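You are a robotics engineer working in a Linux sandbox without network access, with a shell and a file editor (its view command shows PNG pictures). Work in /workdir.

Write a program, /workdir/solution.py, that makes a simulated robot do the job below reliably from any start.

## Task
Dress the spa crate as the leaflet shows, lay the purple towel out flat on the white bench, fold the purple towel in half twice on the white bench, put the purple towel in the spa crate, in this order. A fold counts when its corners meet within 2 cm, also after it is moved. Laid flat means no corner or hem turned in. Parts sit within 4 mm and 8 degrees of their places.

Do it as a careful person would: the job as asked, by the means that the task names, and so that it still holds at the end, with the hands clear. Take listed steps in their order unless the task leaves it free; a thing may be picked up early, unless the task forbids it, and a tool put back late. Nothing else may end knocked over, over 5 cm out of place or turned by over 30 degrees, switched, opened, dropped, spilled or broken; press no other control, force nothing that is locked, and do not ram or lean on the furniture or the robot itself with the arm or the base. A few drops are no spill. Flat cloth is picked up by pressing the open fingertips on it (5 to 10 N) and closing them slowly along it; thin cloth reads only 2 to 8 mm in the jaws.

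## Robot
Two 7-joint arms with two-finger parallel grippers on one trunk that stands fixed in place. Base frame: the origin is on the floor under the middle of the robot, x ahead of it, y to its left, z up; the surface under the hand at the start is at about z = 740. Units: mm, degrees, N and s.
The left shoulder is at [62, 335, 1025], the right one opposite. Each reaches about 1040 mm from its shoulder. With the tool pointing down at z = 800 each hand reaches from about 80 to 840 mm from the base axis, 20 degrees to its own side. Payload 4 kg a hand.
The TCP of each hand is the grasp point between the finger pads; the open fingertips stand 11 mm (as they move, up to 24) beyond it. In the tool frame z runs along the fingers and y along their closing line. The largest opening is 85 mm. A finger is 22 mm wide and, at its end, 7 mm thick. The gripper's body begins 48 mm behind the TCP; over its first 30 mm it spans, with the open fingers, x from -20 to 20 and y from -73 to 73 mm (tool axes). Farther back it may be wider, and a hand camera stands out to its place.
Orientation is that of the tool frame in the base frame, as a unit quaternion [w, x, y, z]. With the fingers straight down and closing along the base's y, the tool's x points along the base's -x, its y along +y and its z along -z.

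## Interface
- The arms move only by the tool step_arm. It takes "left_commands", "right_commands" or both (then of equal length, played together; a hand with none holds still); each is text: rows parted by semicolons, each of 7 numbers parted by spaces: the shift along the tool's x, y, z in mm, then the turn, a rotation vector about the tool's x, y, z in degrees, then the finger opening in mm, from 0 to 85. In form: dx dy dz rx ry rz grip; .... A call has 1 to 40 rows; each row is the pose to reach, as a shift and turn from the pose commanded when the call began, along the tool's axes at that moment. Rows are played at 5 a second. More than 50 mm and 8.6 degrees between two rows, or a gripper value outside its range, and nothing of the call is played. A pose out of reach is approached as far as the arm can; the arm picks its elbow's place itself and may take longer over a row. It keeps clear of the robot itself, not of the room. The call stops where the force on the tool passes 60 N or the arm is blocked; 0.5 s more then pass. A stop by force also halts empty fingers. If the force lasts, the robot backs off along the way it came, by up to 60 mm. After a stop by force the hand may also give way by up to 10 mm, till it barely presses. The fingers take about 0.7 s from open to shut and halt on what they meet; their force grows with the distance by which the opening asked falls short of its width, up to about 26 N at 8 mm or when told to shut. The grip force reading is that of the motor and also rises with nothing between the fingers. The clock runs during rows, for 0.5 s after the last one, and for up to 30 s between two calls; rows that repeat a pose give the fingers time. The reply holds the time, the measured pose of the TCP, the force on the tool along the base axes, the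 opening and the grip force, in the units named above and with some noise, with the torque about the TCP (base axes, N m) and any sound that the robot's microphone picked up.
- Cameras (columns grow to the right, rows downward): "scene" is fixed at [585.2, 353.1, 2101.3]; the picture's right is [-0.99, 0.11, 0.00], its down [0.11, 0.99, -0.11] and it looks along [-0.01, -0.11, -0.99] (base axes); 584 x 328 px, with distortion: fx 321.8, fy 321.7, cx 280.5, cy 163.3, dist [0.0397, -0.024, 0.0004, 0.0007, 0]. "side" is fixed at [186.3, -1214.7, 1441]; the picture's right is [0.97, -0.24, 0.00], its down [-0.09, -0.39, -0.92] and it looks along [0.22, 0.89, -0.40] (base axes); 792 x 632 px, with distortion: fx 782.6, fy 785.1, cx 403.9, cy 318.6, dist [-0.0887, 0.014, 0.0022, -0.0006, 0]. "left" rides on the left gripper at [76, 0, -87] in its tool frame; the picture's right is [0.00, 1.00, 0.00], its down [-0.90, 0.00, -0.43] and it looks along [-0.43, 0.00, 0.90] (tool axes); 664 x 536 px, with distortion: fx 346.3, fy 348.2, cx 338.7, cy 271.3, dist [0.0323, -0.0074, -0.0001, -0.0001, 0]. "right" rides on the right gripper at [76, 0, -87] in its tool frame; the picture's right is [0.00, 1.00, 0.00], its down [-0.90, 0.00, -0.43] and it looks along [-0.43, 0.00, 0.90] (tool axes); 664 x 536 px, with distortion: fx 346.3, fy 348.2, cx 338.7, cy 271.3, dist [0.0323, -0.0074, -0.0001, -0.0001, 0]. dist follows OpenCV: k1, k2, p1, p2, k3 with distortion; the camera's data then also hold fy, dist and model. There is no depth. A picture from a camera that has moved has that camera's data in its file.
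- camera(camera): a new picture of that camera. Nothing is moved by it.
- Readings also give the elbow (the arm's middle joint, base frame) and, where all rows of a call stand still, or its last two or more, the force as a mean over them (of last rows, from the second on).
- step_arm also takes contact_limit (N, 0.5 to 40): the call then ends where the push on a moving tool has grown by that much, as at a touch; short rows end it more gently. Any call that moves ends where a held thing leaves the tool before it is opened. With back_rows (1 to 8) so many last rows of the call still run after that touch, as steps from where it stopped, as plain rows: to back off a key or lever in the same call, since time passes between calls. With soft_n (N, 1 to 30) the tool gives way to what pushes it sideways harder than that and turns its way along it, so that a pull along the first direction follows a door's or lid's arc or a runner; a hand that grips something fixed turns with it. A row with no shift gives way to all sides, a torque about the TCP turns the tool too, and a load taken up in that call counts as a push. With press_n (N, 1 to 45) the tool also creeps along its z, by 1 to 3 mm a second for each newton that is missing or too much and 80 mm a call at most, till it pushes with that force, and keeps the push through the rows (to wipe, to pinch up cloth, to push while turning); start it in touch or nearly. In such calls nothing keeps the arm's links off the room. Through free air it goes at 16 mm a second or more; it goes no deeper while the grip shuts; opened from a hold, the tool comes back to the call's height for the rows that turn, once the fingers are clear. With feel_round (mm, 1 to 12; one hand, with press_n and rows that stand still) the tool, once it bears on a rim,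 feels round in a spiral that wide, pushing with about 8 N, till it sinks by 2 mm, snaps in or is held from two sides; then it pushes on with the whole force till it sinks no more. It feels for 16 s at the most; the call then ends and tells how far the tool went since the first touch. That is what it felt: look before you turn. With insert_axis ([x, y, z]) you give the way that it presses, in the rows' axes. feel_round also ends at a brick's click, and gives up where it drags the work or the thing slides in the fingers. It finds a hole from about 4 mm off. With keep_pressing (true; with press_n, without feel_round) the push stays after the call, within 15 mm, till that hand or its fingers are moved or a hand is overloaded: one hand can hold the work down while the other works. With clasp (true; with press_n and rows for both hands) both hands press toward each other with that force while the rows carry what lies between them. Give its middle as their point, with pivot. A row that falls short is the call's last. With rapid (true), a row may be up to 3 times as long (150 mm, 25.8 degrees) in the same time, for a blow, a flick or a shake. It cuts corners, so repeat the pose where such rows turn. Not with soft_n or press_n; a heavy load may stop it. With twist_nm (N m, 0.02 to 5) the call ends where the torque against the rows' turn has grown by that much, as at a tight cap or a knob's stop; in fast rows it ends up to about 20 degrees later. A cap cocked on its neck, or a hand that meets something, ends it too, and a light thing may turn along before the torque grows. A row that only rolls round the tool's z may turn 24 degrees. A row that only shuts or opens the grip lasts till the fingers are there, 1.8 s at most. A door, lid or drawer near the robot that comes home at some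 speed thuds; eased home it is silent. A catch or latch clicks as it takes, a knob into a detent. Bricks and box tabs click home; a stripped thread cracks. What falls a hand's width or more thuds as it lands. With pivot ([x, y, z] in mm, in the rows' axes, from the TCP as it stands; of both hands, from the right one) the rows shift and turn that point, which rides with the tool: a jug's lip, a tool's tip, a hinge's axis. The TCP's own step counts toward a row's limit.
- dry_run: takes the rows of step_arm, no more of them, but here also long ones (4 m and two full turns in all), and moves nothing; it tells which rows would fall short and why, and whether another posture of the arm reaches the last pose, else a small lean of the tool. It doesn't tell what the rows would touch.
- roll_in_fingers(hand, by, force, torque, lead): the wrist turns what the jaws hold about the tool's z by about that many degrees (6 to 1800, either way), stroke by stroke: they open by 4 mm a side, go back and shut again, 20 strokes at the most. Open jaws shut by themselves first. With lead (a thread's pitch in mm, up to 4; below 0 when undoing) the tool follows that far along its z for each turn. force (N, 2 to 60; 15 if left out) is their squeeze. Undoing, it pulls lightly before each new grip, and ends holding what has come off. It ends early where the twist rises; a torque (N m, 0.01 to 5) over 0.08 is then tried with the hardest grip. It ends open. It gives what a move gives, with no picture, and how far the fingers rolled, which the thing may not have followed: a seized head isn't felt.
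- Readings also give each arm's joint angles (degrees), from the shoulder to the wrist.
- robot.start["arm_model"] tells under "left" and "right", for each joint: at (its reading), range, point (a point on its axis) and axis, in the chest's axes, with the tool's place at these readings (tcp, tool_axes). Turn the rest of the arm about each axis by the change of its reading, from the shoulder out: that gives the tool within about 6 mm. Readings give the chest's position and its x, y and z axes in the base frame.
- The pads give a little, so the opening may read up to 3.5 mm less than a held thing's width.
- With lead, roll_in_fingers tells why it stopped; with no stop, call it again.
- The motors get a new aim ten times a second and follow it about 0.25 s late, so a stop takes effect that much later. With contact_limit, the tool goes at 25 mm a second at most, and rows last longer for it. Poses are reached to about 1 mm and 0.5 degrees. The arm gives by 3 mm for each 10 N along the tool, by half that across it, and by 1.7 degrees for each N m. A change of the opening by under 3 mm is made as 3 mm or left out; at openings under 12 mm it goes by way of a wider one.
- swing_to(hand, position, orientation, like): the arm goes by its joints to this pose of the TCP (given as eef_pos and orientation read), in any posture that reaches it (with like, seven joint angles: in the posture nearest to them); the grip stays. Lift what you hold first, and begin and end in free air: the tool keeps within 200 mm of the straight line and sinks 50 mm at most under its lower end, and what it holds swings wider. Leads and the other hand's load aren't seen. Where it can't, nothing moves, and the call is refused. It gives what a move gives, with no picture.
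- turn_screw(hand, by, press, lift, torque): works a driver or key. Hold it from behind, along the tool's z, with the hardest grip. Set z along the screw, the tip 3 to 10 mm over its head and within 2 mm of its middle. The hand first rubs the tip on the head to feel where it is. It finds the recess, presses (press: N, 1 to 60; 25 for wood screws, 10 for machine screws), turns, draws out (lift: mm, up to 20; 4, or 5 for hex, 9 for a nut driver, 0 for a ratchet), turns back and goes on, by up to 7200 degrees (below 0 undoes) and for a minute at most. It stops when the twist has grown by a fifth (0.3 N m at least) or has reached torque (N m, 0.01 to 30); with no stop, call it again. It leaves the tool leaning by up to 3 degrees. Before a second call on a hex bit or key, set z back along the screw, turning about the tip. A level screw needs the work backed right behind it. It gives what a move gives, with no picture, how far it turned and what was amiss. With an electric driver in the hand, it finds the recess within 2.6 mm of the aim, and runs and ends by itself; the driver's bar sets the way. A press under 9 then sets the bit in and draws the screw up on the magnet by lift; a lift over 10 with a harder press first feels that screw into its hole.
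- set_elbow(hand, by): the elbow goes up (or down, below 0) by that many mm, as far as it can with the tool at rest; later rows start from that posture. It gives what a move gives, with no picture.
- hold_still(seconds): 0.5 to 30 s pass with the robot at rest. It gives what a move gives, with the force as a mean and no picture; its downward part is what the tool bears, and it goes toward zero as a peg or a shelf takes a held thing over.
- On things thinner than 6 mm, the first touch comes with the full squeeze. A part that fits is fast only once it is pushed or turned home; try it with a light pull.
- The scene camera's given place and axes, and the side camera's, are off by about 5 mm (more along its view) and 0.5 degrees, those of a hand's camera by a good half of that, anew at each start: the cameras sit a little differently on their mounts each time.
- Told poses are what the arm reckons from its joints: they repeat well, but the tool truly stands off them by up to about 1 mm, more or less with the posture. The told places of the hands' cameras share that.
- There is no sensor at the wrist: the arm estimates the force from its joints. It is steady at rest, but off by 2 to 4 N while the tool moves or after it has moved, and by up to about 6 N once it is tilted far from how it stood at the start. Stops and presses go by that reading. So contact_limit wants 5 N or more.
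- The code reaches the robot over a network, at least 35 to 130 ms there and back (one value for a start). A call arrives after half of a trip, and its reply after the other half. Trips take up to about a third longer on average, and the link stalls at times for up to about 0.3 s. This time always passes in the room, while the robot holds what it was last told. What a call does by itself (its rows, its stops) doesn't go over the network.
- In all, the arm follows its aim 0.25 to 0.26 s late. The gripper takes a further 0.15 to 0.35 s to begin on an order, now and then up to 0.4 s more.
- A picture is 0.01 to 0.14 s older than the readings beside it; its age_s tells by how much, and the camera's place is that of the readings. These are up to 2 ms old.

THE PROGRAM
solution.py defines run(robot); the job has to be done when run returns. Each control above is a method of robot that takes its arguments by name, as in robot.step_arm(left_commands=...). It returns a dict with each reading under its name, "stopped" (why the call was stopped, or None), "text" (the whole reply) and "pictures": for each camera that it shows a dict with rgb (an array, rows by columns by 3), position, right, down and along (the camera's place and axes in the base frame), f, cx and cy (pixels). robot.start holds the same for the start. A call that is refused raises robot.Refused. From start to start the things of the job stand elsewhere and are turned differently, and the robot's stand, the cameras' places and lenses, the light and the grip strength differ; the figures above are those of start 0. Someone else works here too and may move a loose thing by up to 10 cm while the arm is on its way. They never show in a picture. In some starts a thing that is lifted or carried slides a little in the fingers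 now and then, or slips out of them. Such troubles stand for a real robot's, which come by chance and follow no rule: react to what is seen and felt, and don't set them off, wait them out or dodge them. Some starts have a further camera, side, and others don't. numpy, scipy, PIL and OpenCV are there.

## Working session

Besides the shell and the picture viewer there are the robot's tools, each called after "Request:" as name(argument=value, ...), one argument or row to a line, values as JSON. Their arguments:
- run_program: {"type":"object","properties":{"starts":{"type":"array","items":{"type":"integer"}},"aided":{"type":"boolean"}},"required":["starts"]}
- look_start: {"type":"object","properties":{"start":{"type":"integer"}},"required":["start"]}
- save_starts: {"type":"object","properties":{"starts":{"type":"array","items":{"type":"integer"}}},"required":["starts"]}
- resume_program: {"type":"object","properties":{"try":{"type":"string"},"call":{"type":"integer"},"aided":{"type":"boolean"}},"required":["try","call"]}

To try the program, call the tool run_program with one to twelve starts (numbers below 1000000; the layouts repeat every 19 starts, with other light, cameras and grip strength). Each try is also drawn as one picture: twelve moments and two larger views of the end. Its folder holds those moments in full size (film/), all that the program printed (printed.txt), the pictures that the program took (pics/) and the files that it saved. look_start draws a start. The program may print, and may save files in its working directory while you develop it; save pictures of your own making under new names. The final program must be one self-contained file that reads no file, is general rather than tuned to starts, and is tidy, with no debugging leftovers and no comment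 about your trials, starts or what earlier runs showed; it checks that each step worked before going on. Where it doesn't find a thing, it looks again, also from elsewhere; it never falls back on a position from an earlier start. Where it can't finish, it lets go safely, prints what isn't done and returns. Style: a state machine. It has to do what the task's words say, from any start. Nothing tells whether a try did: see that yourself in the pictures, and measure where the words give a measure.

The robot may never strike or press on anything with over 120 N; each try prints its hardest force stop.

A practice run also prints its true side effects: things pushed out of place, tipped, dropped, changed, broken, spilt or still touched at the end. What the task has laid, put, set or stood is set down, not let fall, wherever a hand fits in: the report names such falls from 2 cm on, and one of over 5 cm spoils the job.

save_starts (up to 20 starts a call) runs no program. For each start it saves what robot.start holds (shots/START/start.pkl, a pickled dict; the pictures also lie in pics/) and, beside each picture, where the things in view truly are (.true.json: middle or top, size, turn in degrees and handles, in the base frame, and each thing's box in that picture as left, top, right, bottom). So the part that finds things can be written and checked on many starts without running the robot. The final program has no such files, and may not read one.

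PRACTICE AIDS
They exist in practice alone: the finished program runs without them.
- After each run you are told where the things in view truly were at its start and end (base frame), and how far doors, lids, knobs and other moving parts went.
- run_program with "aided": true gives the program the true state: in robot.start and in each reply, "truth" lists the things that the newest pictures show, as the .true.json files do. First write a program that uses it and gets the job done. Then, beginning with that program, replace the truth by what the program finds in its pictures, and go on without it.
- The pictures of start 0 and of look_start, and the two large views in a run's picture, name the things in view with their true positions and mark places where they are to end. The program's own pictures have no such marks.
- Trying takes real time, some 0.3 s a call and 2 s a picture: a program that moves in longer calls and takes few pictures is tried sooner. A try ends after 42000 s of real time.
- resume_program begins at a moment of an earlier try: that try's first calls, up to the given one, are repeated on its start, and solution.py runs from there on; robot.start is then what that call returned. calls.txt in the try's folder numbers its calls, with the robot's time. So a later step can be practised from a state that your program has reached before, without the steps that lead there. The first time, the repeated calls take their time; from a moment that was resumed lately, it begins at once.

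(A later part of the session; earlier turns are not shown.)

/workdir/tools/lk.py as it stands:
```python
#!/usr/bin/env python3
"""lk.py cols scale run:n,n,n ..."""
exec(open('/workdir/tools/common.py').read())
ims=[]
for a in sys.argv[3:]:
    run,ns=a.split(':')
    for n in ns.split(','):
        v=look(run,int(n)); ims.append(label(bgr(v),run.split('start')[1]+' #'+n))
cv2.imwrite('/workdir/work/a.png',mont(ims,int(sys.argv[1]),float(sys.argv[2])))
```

View /workdir/work/a.png

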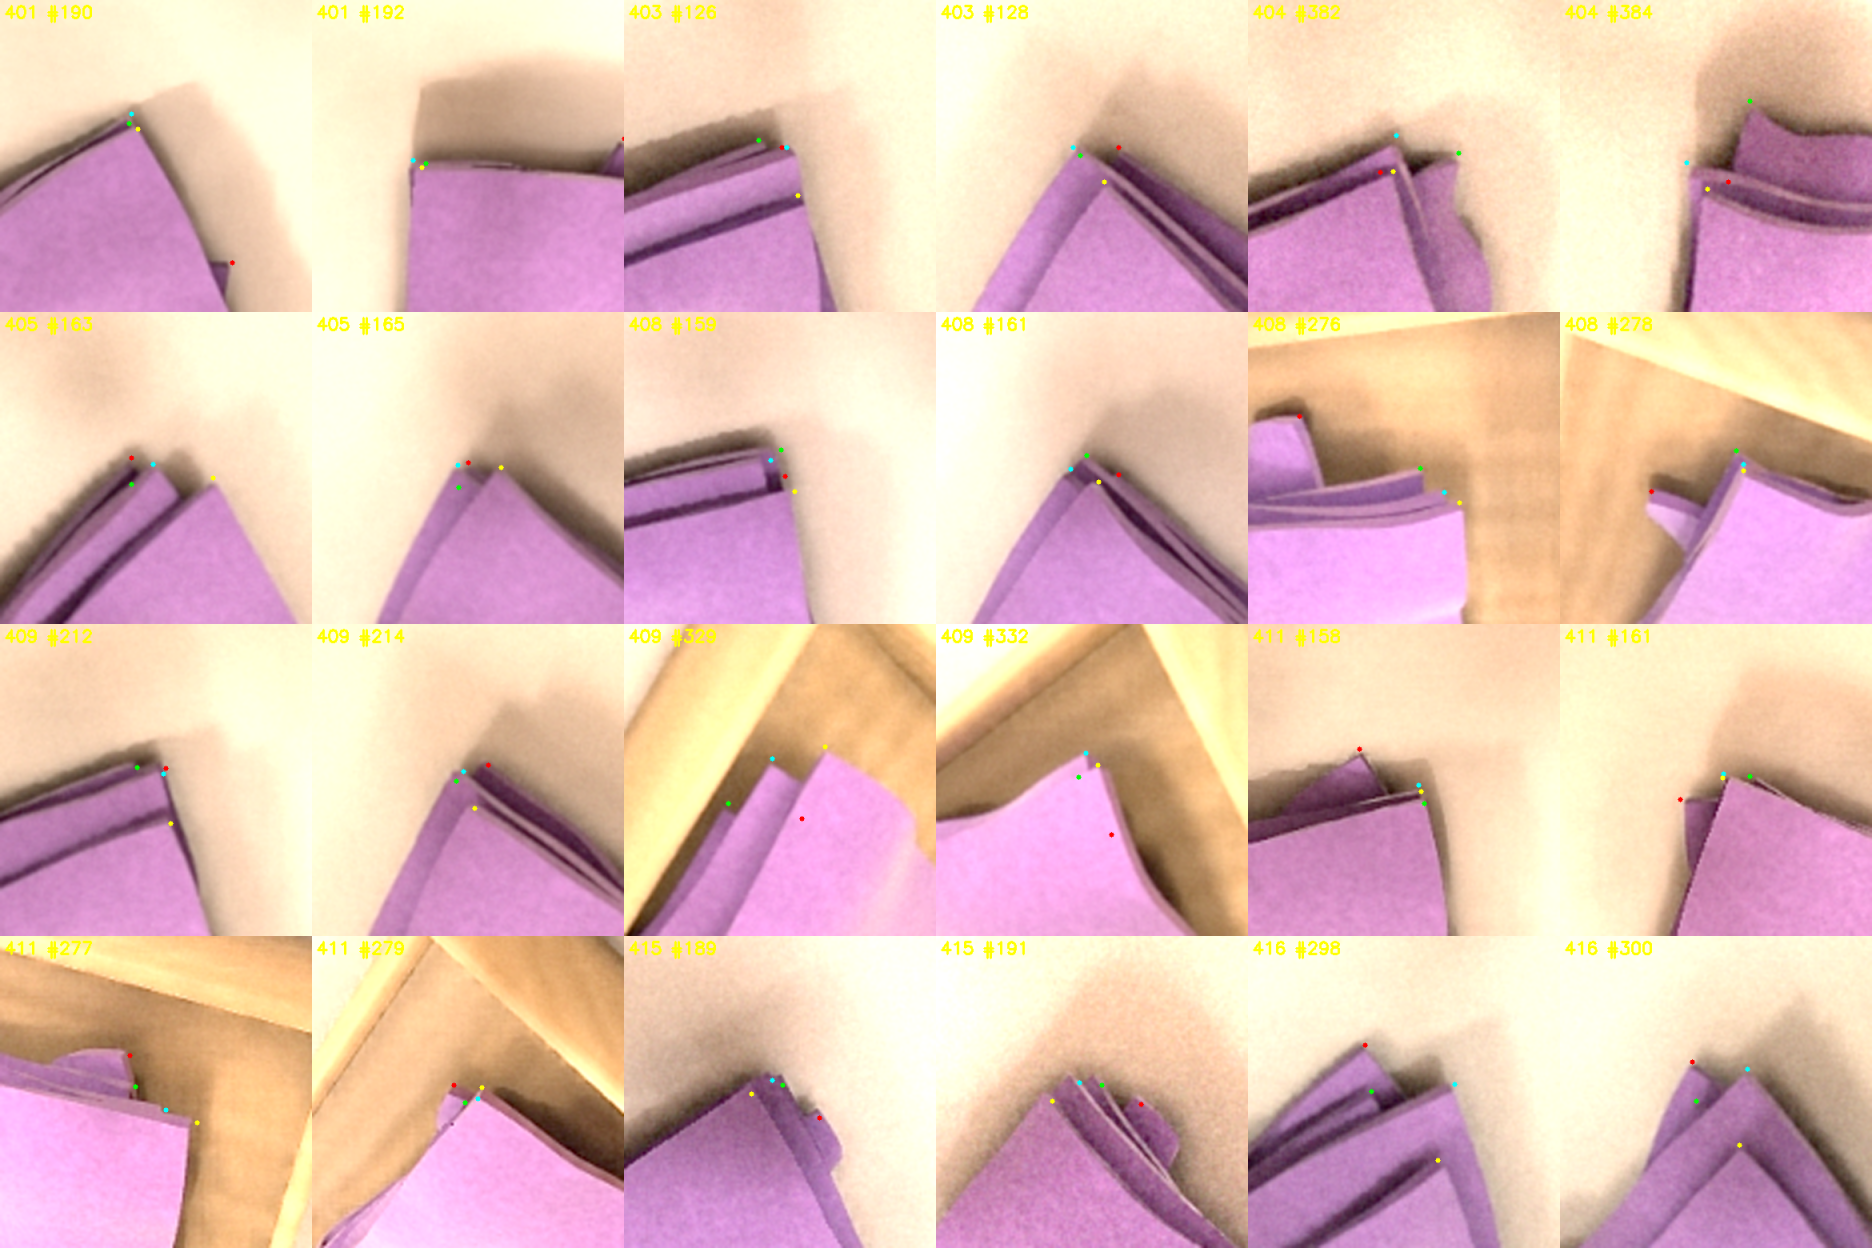

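```bash
cd /workdir; for d in runs/034_start*; do echo "== $d"; sed '/^VAR/,$d' $d/log.txt | grep -E "layers|^start_over|^fold_l|^stow |LOST" | sed -E 's/undererr [^ ]+ toperr [^ ]+ //; s/ +/ /g' | cut -c1-120; done
```

```text
== runs/034_start400
 LOST at ['line 1996, in hang'] [0.0, 85.1]
 LOST at ['line 2071, in spread', 'line 1930, in lay', 'line 1892, in carry', 'line 1880, in check_hold'] [6.1, 0.8]
fold_lengthwise #201 t=529 real=2216 
 layers #218 f1 try0 TRUE -18,-7 max 19 z [ 3 18] proud +18,+5 true +18,+7
 layers #230 f1 try1 TRUE +3,-17 max 18 z [ 3 16] proud -2,+15 true +0,+17
 layers #232 f1 try0 TRUE -14,-1 max 14 z [ 3 10] proud +13,+1 true +14,+1
 layers #243 f1 try1 TRUE -22,+2 max 23 z [ 3 13] proud +21,+1 true +22,+0
 layers #254 f1 try2 TRUE +14,-10 max 18 z [3 3] proud -0,+5 true -0,+10
 layers #266 f1 try3 TRUE -26,-1 max 26 z [5 8] proud +27,-0 true +26,+1
 layers #278 f1 try4 TRUE +18,-16 max 24 z [4 3] proud -1,+11 true -0,+16
 layers #290 f1 try5 TRUE +15,-11 max 19 z [19 5] proud -2,+5 true +0,+11
 layers #306 f2 try0 TRUE -12,+5 -2,-17 -6,-22 max 28 z [ 3 8 11 20] proud +6,+23 true +6,+27
start_over #306 t=736 real=3019 
stow #310 t=740 real=3024 
== runs/034_start401
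fold_lengthwise #108 t=258 real=913 
 layers #129 f1 try0 TRUE +6,-10 max 12 z [ 8 16] proud -2,+11 true +0,+10
 layers #141 f1 try1 TRUE +3,-13 max 13 z [ 8 12] proud -0,+13 true -0,+13
 layers #143 f1 try0 TRUE -9,+8 max 12 z [ 5 15] proud +11,+1 true +9,-0
 layers #154 f1 try1 TRUE -5,+2 max 5 z [ 5 17] proud +7,-0 true +5,+0
 layers #170 f2 try0 TRUE +3,-5 +0,-7 -6,-11 max 13 z [ 4 9 15 21] proud +9,+10 true +9,+11
stow #174 t=380 real=1369 
== runs/034_start402
fold_lengthwise #75 t=205 real=673 
 layers #91 f1 try0 TRUE +12,-17 max 21 z [3 7] proud -3,+14 true +0,+17
 layers #104 f1 try1 TRUE +1,-4 max 4 z [3 9] proud -2,+3 true +0,+4
 layers #115 f1 try2 TRUE -0,-11 max 11 z [ 3 14] proud -3,+10 true +0,+11
 layers #126 f1 try3 TRUE -32,-23 max 39 z [3 8] proud +19,+9 true +32,+23
 layers #137 f1 try4 TRUE -6,-12 max 14 z [3 8] proud +3,+10 true +6,+12
 layers #139 f1 try0 TRUE +9,-6 max 10 z [ 3 13] proud -2,+4 true +0,+6
 layers #150 f1 try1 TRUE +1,-1 max 1 z [ 4 12] proud -2,+0 true +0,+1
 layers #161 f1 try2 TRUE -1,-15 max 15 z [ 4 12] proud +4,+15 true +1,+15
 layers #173 f1 try3 TRUE -5,+7 max 9 z [ 3 16] proud +7,-0 true +5,+0
 layers #189 f2 try0 TRUE +8,-3 -5,-9 -8,-26 max 28 z [ 3 12 22 23] proud +17,+21 true +15,+26
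start_over #189 t=421 real=1518 
stow #193 t=425 real=1524 
== runs/034_start403
fold_lengthwise #72 t=185 real=660 
 layers #88 f1 try0 TRUE +3,-7 max 8 z [11 17] proud +0,+6 true +0,+7
 layers #90 f1 try0 TRUE -4,+2 max 4 z [ 9 18] proud +8,+1 true +4,-0
 layers #106 f2 try0 TRUE +2,-4 +7,-1 -4,-6 max 12 z [ 5 10 17 21] proud +10,+9 true +11,+6
stow #110 t=251 real=880 
== runs/034_start404
fold_lengthwise #98 t=256 real=866 
 layers #115 f1 try0 TRUE -1,-23 max 23 z [3 9] proud +0,+22 true +1,+23
 layers #127 f1 try1 TRUE +3,-23 max 23 z [3 9] proud +25,+6 true +0,+23
 layers #138 f1 try2 TRUE +73,+14 max 75 z [3 3] proud -1,+0 true +0,+0
 layers #149 f1 try3 TRUE +65,-23 max 69 z [3 9] proud -2,+17 true +0,+23
 layers #157 f1 try4 TRUE +68,-25 max 72 z [3 8] proud -2,+17 true +0,+25
 layers #165 f1 try5 TRUE +65,-24 max 69 z [ 3 11] proud -2,+22 true +0,+24
start_over #165 t=384 real=1392 
 LOST at ['line 2033, in catch'] [4.8, 85.2]
fold_lengthwise #272 t=677 real=2912 
 layers #289 f1 try0 TRUE -14,-16 max 21 z [ 3 12] proud +16,+14 true +14,+16
 layers #300 f1 try1 TRUE +5,-9 max 10 z [3 6] proud +1,+7 true +0,+9
 layers #302 f1 try0 TRUE -10,-2 max 10 z [10 11] proud +14,+4 true +10,+2
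 layers #313 f1 try1 TRUE -12,+1 max 12 z [10 14] proud +14,+1 true +12,+0
 layers #324 f1 try2 TRUE +12,-1 max 12 z [ 9 13] proud -0,+2 true +0,+1
 layers #335 f1 try3 TRUE -13,+3 max 13 z [9 9] proud +16,-1 true +13,+0
 layers #346 f1 try4 TRUE -5,+4 max 6 z [ 7 10] proud +2,-2 true +5,+0
 layers #362 f2 try0 TRUE +2,-2 +8,-12 +4,-21 max 21 z [ 6 12 34 34] proud +7,+22 true +4,+21
start_over #362 t=857 real=3604 
stow #366 t=861 real=3609 
== runs/034_start405
fold_lengthwise #97 t=250 real=837 
 layers #113 f1 try0 TRUE -24,-7 max 25 z [ 3 20] proud +22,+2 true +24,+7
 layers #125 f1 try1 TRUE -2,-13 max 13 z [ 3 17] proud -0,+10 true +2,+13
 layers #127 f1 try0 TRUE -8,-1 max 8 z [ 4 13] proud +9,+1 true +8,+1
 layers #143 f2 try0 TRUE -2,-8 +6,-5 -1,-1 max 9 z [ 3 9 13 21] proud +8,+2 true +7,+1
stow #147 t=340 real=1156 
== runs/034_start407
fold_lengthwise #79 t=204 real=643 
 layers #97 f1 try0 TRUE -9,-13 max 16 z [4 9] proud +13,+10 true +9,+13
 layers #108 f1 try1 TRUE -4,-16 max 16 z [5 9] proud +17,+10 true +4,+16
 layers #119 f1 try2 TRUE +31,-16 max 35 z [4 3] proud -2,-1 true +0,+16
 layers #130 f1 try3 TRUE -9,-29 max 30 z [4 9] proud +10,+30 true +9,+29
 layers #141 f1 try4 TRUE +30,-7 max 31 z [3 3] proud -2,-2 true -0,+7
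 layers #152 f1 try5 TRUE -15,-24 max 29 z [5 8] proud -1,+16 true +15,+24
 layers #154 f1 try0 TRUE -13,+0 max 13 z [ 8 18] proud +16,-1 true +13,+0
 layers #165 f1 try1 TRUE -9,+7 max 11 z [10 18] proud +10,+2 true +9,+0
 layers #176 f1 try2 TRUE -7,+3 max 8 z [ 8 18] proud +8,-0 true +7,+0
 layers #192 f2 try0 TRUE +5,-6 -5,+22 -4,+5 max 30 z [ 6 10 8 19] proud +8,+15 true +9,+17
start_over #192 t=415 real=1468 
stow #196 t=419 real=1474 
== runs/034_start408
fold_lengthwise #100 t=260 real=1019 
 layers #120 f1 try0 TRUE +3,-8 max 9 z [ 9 14] proud -3,+7 true +0,+8
 layers #122 f1 try0 TRUE -2,+4 max 4 z [ 3 18] proud +1,+2 true +2,+0
 layers #139 f2 try0 TRUE +4,+0 +9,-4 -2,-2 max 11 z [ 3 9 14 20] proud +11,+1 true +11,+2
stow #143 t=337 real=1305 
== runs/034_start409
fold_lengthwise #103 t=302 real=1087 
 layers #119 f1 try0 TRUE +16,-12 max 20 z [ 3 13] proud -2,+10 true +0,+12
 layers #130 f1 try1 TRUE +1,-5 max 5 z [ 3 14] proud -1,+2 true +0,+5
 layers #141 f1 try2 TRUE -0,-13 max 13 z [ 3 16] proud +2,+11 true +0,+13
 layers #143 f1 try0 TRUE +6,+1 max 6 z [ 5 16] proud -3,+2 true +0,+0
 layers #154 f1 try1 TRUE -0,+6 max 6 z [ 6 13] proud -2,-0 true +0,+0
 layers #165 f1 try2 TRUE -1,+3 max 3 z [4 9] proud +1,-0 true +1,-0
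 layers #176 f1 try3 TRUE -10,-5 max 11 z [5 9] proud +9,+4 true +10,+5
 layers #192 f2 try0 TRUE +1,-10 +4,-2 -4,-6 max 10 z [ 4 9 15 22] proud +7,+4 true +8,+6
stow #196 t=472 real=1797 
== runs/034_start411
fold_lengthwise #100 t=248 real=747 
 layers #120 f1 try0 TRUE +0,-6 max 6 z [ 3 23] proud -0,+2 true +0,+6
 layers #122 f1 try0 TRUE -5,-6 max 8 z [ 7 22] proud +4,+5 true +5,+6
 layers #138 f2 try0 TRUE -5,-2 -3,+1 -10,+3 max 10 z [ 3 10 16 21] proud +8,-2 true +10,+0
stow #142 t=324 real=991 
== runs/034_start415
fold_lengthwise #99 t=238 real=794 
 layers #116 f1 try0 TRUE +6,-6 max 9 z [ 3 14] proud -1,+3 true +0,+6
 layers #119 f1 try0 TRUE +2,+4 max 4 z [ 3 17] proud -2,+1 true +0,+0
 layers #131 f1 try1 TRUE -3,+6 max 7 z [ 4 12] proud +2,-1 true +3,+0
 layers #142 f1 try2 TRUE -13,-14 max 19 z [3 9] proud +14,+8 true +13,+14
 layers #153 f1 try3 TRUE -8,+3 max 8 z [4 8] proud +7,-1 true +8,+0
 layers #169 f2 try0 TRUE +6,-7 +5,-9 +1,-15 max 15 z [ 4 5 14 20] proud +4,+14 true +5,+15
stow #173 t=374 real=1279 
== runs/034_start416
fold_lengthwise #198 t=547 real=2473 
 layers #214 f1 try0 TRUE -13,-7 max 15 z [3 9] proud +12,+4 true +13,+7
 layers #225 f1 try1 TRUE -27,-15 max 31 z [3 8] proud +26,+9 true +27,+15
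 layers #237 f1 try2 TRUE -19,-13 max 23 z [3 9] proud +21,+8 true +19,+13
 layers #248 f1 try3 TRUE -9,-15 max 17 z [3 9] proud +14,+11 true +9,+15
 layers #259 f1 try4 TRUE +2,-14 max 14 z [3 9] proud +5,+13 true +0,+14
 layers #261 f1 try0 TRUE -4,-3 max 5 z [ 3 14] proud +5,+3 true +4,+3
 layers #278 f2 try0 TRUE -4,-4 -7,+9 -17,-4 max 17 z [ 3 11 21 22] proud +19,+11 true +17,+13
stow #282 t=710 real=3104 
```

```bash
cd /workdir; python tools/lk.py 3 0.9 034_start411:275,277,279 034_start409:327,329,332; cat src/c_crate.py | head -50; grep -n "class Lookout" -A95 src/g_dress.py | head -130
```

```text
# ---------------------------------------------------------------- the crate, the board and the leaflet
# Each has its frame on the bench under its middle.

CRATE_HALF, WALL, RIM, FLOOR = np.array([135.0, 131.0]), 6.0, 36.0, 5.0
INSERT_EDGE, INSERT_TOP, POCKET_X, POCKET_FLOOR = -68.0, 27.0, -99.0, 8.0
BOARD_TOP = 8.0
POCKETS = {"bottle": (93.0, 22.0), "jar": (31.0, 25.0), "soap": (-31.0, (27.0, 15.0)), "candle": (-93.0, 22.0)}

CRATE_MARKS = [
    ("pink", 1.0, lattice((-118, -80), np.linspace(-115, 115, 9), 30)),
    ("wood", 1.0, lattice(np.linspace(-55, 120, 4), np.linspace(-115, 115, 5), 20)),
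    ("white", 0.5, np.vstack([lattice((-152, 152), (-110, 0, 110), 20), lattice((-110, 0, 110), (-148, 148), 20)])),
]
BOARD_MARKS = [
    ("teak", 1.0, lattice((-58, 0, 58), np.linspace(-103, 103, 6), 8)),
    ("white", 0.7, np.vstack([lattice((-82, 82), (-100, -35, 35, 100), 8), lattice((-50, 0, 50), (-127, 127), 8)])),
]


def on_leaflet(places):
    """Points of the leaflet's leaning sheet, from their distances across it and up it."""
    across, up = np.array(places, float).T
    return np.stack([across, up * 0.537 - 91, up * 0.844], -1)


LEAFLET_MARKS = [
    ("wood", 1.0, on_leaflet([(u, v) for u in (122, 147, 172) for v in (30, 62, 94)])),
    ("wood", 1.0, on_leaflet([(-155, 183), (-135, 183), (-115, 183), (-135, 197), (-15, 68), (10, 68), (0, 82)])),
    ("white", 1.0, on_leaflet([(-70, 30), (70, 30), (200, 30), (200, 94), (68, 94), (-70, 125), (-140, 125), (0, 125),
                               (-70, 150), (70, 150), (-200, 150), (-170, 225), (-100, 225), (50, 270), (150, 270)])),
]


def crate_edges(eye):
    """The crate's edges as seen from a place in its frame: points, the way across which a tone rises, that tone."""
    edges = []

    def line(normal, distance, z, low, high, rise, tone, pitch=9.0):
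        normal = np.array(normal, float)
        for along in np.linspace(low, high, int((high - low) / pitch) + 1):
            edges.append((at(normal * distance + np.abs(normal[::-1]) * along, z), at(normal * rise, 0), tone))

    for normal in ((1, 0), (-1, 0), (0, 1), (0, -1)):
        half, length = CRATE_HALF if normal[0] else CRATE_HALF[::-1]
        if eye[:2] @ normal < half - WALL:
            line(normal, half + 0.2, RIM - 1.6, 12 - length, length - 12, 1, "blue")
            if normal[0] <= 0:
                line(normal, half - WALL, INSERT_TOP, 15 - length, length - 15 if normal[0] else -76, -1, "blue")
9:class Lookout:
10-    """Keeps the scene up to date with the hands' cameras."""
11-
12-    def __init__(self, robot):
13-        self.rig, self.scene, self.tries, self.part = Rig(robot), Scene(), Counter(), None
14-
15-    def count(self, what, limit):
16-        self.tries[what] += 1
17-        if self.tries[what] > limit:
18-            raise GiveUp("%s failed %d times" % (what, limit))
19-
20-    def park(self, *hands):
21-        goals = {hand: PARKS[hand] for hand in hands if not self.rig.is_at(hand, PARKS[hand])}
22-        if goals:
23-            self.rig.travel(goals, 1000, self.scene.solids())
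24-
25-    def go(self, hand, goal, height=CLEAR_Z + 35, **options):
26-        """Takes one hand to a pose, with the other out of its way."""
27-        self.park(*set(HANDS) - {hand})
28-        return self.rig.travel({hand: goal}, height, self.scene.solids(), **options)
29-
30-    def view(self, hand, target, distance, slant, unlike=(), rolled=False, grip=85):
31-        goal = plan_view(self.rig.arms[hand], self.scene, target, distance, slant, self.rig.pose(hand),
32-                         [] if rolled else [view.pose.p for view in unlike], [view.tool for view in unlike] * rolled)
33-        self.go(hand, goal, grip=grip)
34-        return self.rig.look(hand)
35-
36-    def barred(self, view):
37-        """The pixels where no part is to be sought: off the bench, on the leaflet's drawings, on the crate's label."""
38-        barred = view.hidden | ~view.cover(box_corners((198, -400, BENCH_Z), (978, 780, BENCH_Z + 70)))
39-        barred |= view.cover(self.scene.leaflet.apply(on_leaflet([(-215, 15), (215, 15), (215, 300), (-215, 300)])))
40-        return barred
41-
42-    def covers(self, view, held=()):
43-        """The pixels where the crate may be hidden."""
44-        solids = [solid for part in PARTS if self.scene.place_of(part) for solid in part_solids(part, self.scene.place_of(part))]
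45-        towel = ndimage.binary_dilation(ndimage.binary_opening(view.mask("purple"), iterations=2), iterations=6)
46-        return np.any([view.hidden, towel] + [view.cover(solid.corners(), 2) for solid in [*solids, *held]], axis=0)
47-
48-    def find_crate(self, views):
49-        crate, score = locate(views, CRATE_MARKS, np.arange(0.0, 360, 4))
50-        if score > 1.4:
51-            self.scene.crate = crate
52-        return score > 1.4
53-
54-    def follow_crate(self, view, held=()):
55-        """Fits the crate to a view, where it stood or else wherever it now shows; tells whether it fits."""
56-        known = self.scene.crate
57-        for anew in (False, True):
58-            if not anew or self.find_crate([view, self.rig.look("scene")]):
59-                crate, _, agreed, shown = fit_crate([view], self.scene.crate, covers=[self.covers(view, held)])
60-                if agreed > max(45, 0.7 * shown):
61-                    self.scene.crate = crate
62-                    return True
63-        self.scene.crate = known
64-        return False
65-
66-    def crate_has_moved(self, view, held=()):
67-        crate, _, agreed, shown = fit_crate([view], self.scene.crate, covers=[self.covers(view, held)])
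68-        return shown > 70 and (agreed < 0.4 * shown or agreed > 0.75 * shown and norm(crate.p - self.scene.crate.p) > 7)
69-
70-    def watch_crate(self, hand, held=lambda: (), grip=85):
71-        """Looks at the whole crate until its edges fit; gives that view."""
72-        views = []
73-        for _ in range(5):
74-            views.append(self.view(hand, self.scene.crate.p, 370, 10, views[-2:], rolled=True, grip=grip))
75-            if self.follow_crate(views[-1], held()):
76-                return views[-1]
77-        raise GiveUp("the crate's edges don't show")
78-
79-    def calibrate(self, hand):
80-        """Finds how the hand's camera sits on its mount, from three views of the crate with the wrist rolled."""
81-        views = []
82-        for _ in range(8):
83-            views = views[-2:] + [self.view(hand, self.scene.crate.p, 400, 16, views[-2:], rolled=True)]
84-            self.find_crate(views[-1:])
85-            crate, mount, agreed, shown = fit_crate(views, self.scene.crate, calibrate=True)
86-            if len(views) == 3 and agreed > max(200, 0.75 * shown):
87-                self.scene.crate, self.rig.mount[hand] = crate, mount
88-                for view in views:
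89-                    view.pose = view.told @ mount
90-                return views
91-        raise GiveUp("the crate's edges don't show")
92-
93-    def find_parts(self, views):
94-        """Notes the loose parts that the views show; gives the doubt about each that two of them show."""
95-        barred, doubts = [self.barred(view) for view in views], {}
96-        for part in (part for part in PARTS if part not in self.scene.seated):
97-            patches = [patch for patch in map(Patch.find, views, [part] * len(views), barred) if patch]
98-            patches.sort(key=lambda patch: -patch.area * (1.2 - patch.cut.mean()))
99-            patches = [patch for patch in patches if norm(patch.place - patches[0].place) < 90][:3]
100-            if len(patches) > 1 or patches and part not in self.scene.loose:
101-                pose, doubt = pose_part(part, patches, self.scene.surfaces)
102-                if len(patches) > 1:
103-                    doubts[part] = doubt
104-                if doubt < (5 if part is self.part else 1) or part not in self.scene.loose:Traceback (most recent call last):
  File "/workdir/tools/lk.py", line 8, in <module>
    v=look(run,int(n)); ims.append(label(bgr(v),run.split('start')[1]+' #'+n))
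  File "<string>", line 35, in look
KeyError: 327
```

```bash
cd /workdir; python tools/lk.py 3 0.9 034_start411:275,277,279 034_start409:329,332 034_start408:278; grep -n "def plan_view" -A28 src/e_plan.py; sed -n 1,110p src/b_view.py
```

```text
248:def plan_view(arm, scene, target, distance, slant, near, unlike=(), unlike_rolls=(), low=CLEAR_Z):
249-    """A pose that shows the target above the fingers from about that slant, and from other sides than given."""
250-    side, lean, toward = np.array(list(product(np.arange(0.0, 360, 20), (0, 12, 24, 36, 48), np.arange(0.0, 360, 30)))).T
251-    axes = tilted(side, lean, toward)
252-    gaze = axes @ GAZE
253-    tools = Pose(target - distance * gaze - axes @ CAMERA_PLACE, axes)
254-    floor = Solid.span(Pose(), (0, -1000, 0), (1000, 1000, low))
255-    merit = np.minimum(arm.ease(tools), 22) + 3 * np.minimum(clearance(tools, 85, [floor, *scene.solids()]), 15)
256-    merit -= 0.6 * np.abs(angle_between(gaze, -UP) - slant) + 0.015 * norm(tools.p - near.p)
257-    merit -= 0.04 * angle_between(axes[:, :, 0], near.R[:, 0]) + 0.05 * np.abs(axes[:, 2, 1]) * 90
258-    for eye in unlike:
259-        merit += 30 * np.minimum(np.abs(np.cross(gaze, unit(target - eye))[:, 2]) / 0.3, 1)
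260-    for other in unlike_rolls:
261-        merit += 0.3 * np.minimum(angle_between(axes[:, :, 0], other.R[:, 0]), 100)
262-    return tools[np.where(arm.ease(tools) > 8, merit, merit - 100).argmax()]


# ---------------------------------------------------------------- pictures

COLOURS = {
    "purple": lambda red, blue: (blue > 0.27) & (red > 0) & (red < blue),
    "pink": lambda red, blue: (red > 0.14) & (red < 0.6) & (blue > -0.08) & (blue < 0.22),
    "wood": lambda red, blue: (red > 0.08) & (red < 0.6) & (blue < -0.2) & (blue > -0.62),
    "teak": lambda red, blue: (red > 0.185) & (red < 0.6) & (blue < -0.17) & (blue > -0.62),
    "white": lambda red, blue: np.hypot(red, blue) < 0.12,
    "yellow": lambda red, blue: ndimage.binary_dilation((blue < -0.6) & (red > -0.1) & (red < 0.33), iterations=10,
                                                        mask=(blue < -0.27) & (red > -0.1) & (red < -0.36 * blue)),
    "orange": lambda red, blue: (blue < -0.62) & (red > 0.38),
    "red": lambda red, blue: (red > 0.85) & (blue > -0.3) & (blue < 0.6),
    "green": lambda red, blue: (red < -0.25) & (blue < -0.15),
    "blue": lambda red, blue: (red < -0.2) & (blue > 0.15),
}


class View:
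    """One picture with its camera; a hand's camera comes with the correction of its mount and the fingers' place."""

    def __init__(self, picture, mount=Pose(), tool=None, opening=85.0, white=None):
        self.rgb = np.ascontiguousarray(picture["rgb"], np.uint8)
        axes = np.array([picture["right"], picture["down"], picture["along"]], float).T
        self.told = Pose(picture["position"], Rotation.from_matrix(axes).as_matrix())
        self.pose = self.told @ mount
        self.tool, self.opening = tool, opening
        self.focal = np.array([picture["f"], picture.get("fy", picture["f"])], float)
        self.centre = np.array([picture["cx"], picture["cy"]], float)
        self.dist = np.array(picture.get("dist", np.zeros(5)), float)
        self.size = np.array(self.rgb.shape[1::-1])
        self.white = white or self.bench_tint()

    def distort(self, xy):
        k1, k2, p1, p2, k3 = self.dist
        x, y = xy[..., 0], xy[..., 1]
        r2 = np.minimum(x * x + y * y, 3.0)
        gain = 1 + r2 * (k1 + r2 * (k2 + r2 * k3))
        return np.stack([x * gain + 2 * p1 * x * y + p2 * (r2 + 2 * x * x),
                         y * gain + p1 * (r2 + 2 * y * y) + 2 * p2 * x * y], -1)

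    def project(self, points, pose=None):
        local = (pose or self.pose).inv().apply(points)
        xy = np.clip(local[..., :2] / np.maximum(local[..., 2:], 1.0), -20, 20)
        return self.distort(xy) * self.focal + self.centre

    def rays(self, pixels):
        seen = (np.asarray(pixels, float) - self.centre) / self.focal
        xy = seen.copy()
        for _ in range(6):
            xy += seen - self.distort(xy)
        return unit(np.concatenate([xy, np.ones_like(xy[..., :1])], -1) @ self.pose.R.T)

    def on_plane(self, pixels, z):
        rays = self.rays(pixels)
        return self.pose.p + rays * ((z - self.pose.p[2]) / np.minimum(rays[..., 2], -1e-3))[..., None]

    def pixel_size(self, point):
        """What a pixel measures at the point, in mm."""
        return max((point - self.pose.p) @ self.pose.R[:, 2], 30.0) / self.focal[0]

    def cover(self, points, margin=0):
        """The pixels that the convex hull of the points covers."""
        canvas = np.zeros(self.rgb.shape[:2], np.uint8)
        hull = cv2.convexHull(np.round(self.project(points)).astype(np.int32))
        cv2.fillConvexPoly(canvas, hull, 1)
        if margin >= 1:
            cv2.polylines(canvas, [hull], True, 1, int(2 * margin))
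        return canvas > 0

    @cached_property
    def hidden(self):
        """The pixels that the camera's own fingers take, and the picture's border."""
        mask = np.ones(self.rgb.shape[:2], bool)
        mask[3:-3, 3:-3] = False
        tip, half = tip_reach(self.opening), self.opening / 2
        for side in (1, -1) if self.tool else ():
            finger = box_corners((-12, half, tip - 40), (12, half + 14, tip + 1))
            links = np.vstack([box_corners((-18, half - 1, tip - 52), (18, half + 26, tip - 38)),
                               box_corners((-21, 8, -85), (21, 70, -78))])
            for points in (finger, links):
                mask |= self.cover(self.tool.apply(points * [1, side, 1]), 3)
        return mask

    def raw_tones(self):
        """Redness and blueness (log ratios to green) and log brightness."""
        level = np.log(cv2.GaussianBlur(self.rgb.astype(np.float32), (0, 0), 0.7) + 4)
        return level[..., 0] - level[..., 1], level[..., 2] - level[..., 1], level[..., 1]

    def bench_tint(self):
        """What this camera makes of white, from a picture that shows much of the bench."""
        red, blue, light = self.raw_tones()
        bench = self.cover(lattice((220, 700), (-380, 760), BENCH_Z)) & ~self.hidden
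        bench &= light > np.percentile(light[bench], 90) - 0.22
        return np.median(red[bench]), np.median(blue[bench])

    @cached_property
    def tones(self):
        """The raw tones, set against the white bench."""
        red, blue, light = self.raw_tones()
        pale = (np.hypot(red - self.white[0], blue - self.white[1]) < 0.11) & (self.rgb[..., 1] > 110)
        white = (np.median(red[pale]), np.median(blue[pale])) if pale.mean() > 0.05 else self.white
        return {"red": red - white[0], "blue": blue - white[1], "light": light}

    def mask(self, colour):
        return COLOURS[colour](self.tones["red"], self.tones["blue"]) & (self.rgb.max(-1) > 14)

    def steps(self, pixels, normals, reach, covered, tones=None):
        """Looks along each normal for the steepest step (a rise of the tone named): where it is, if there is one."""
```

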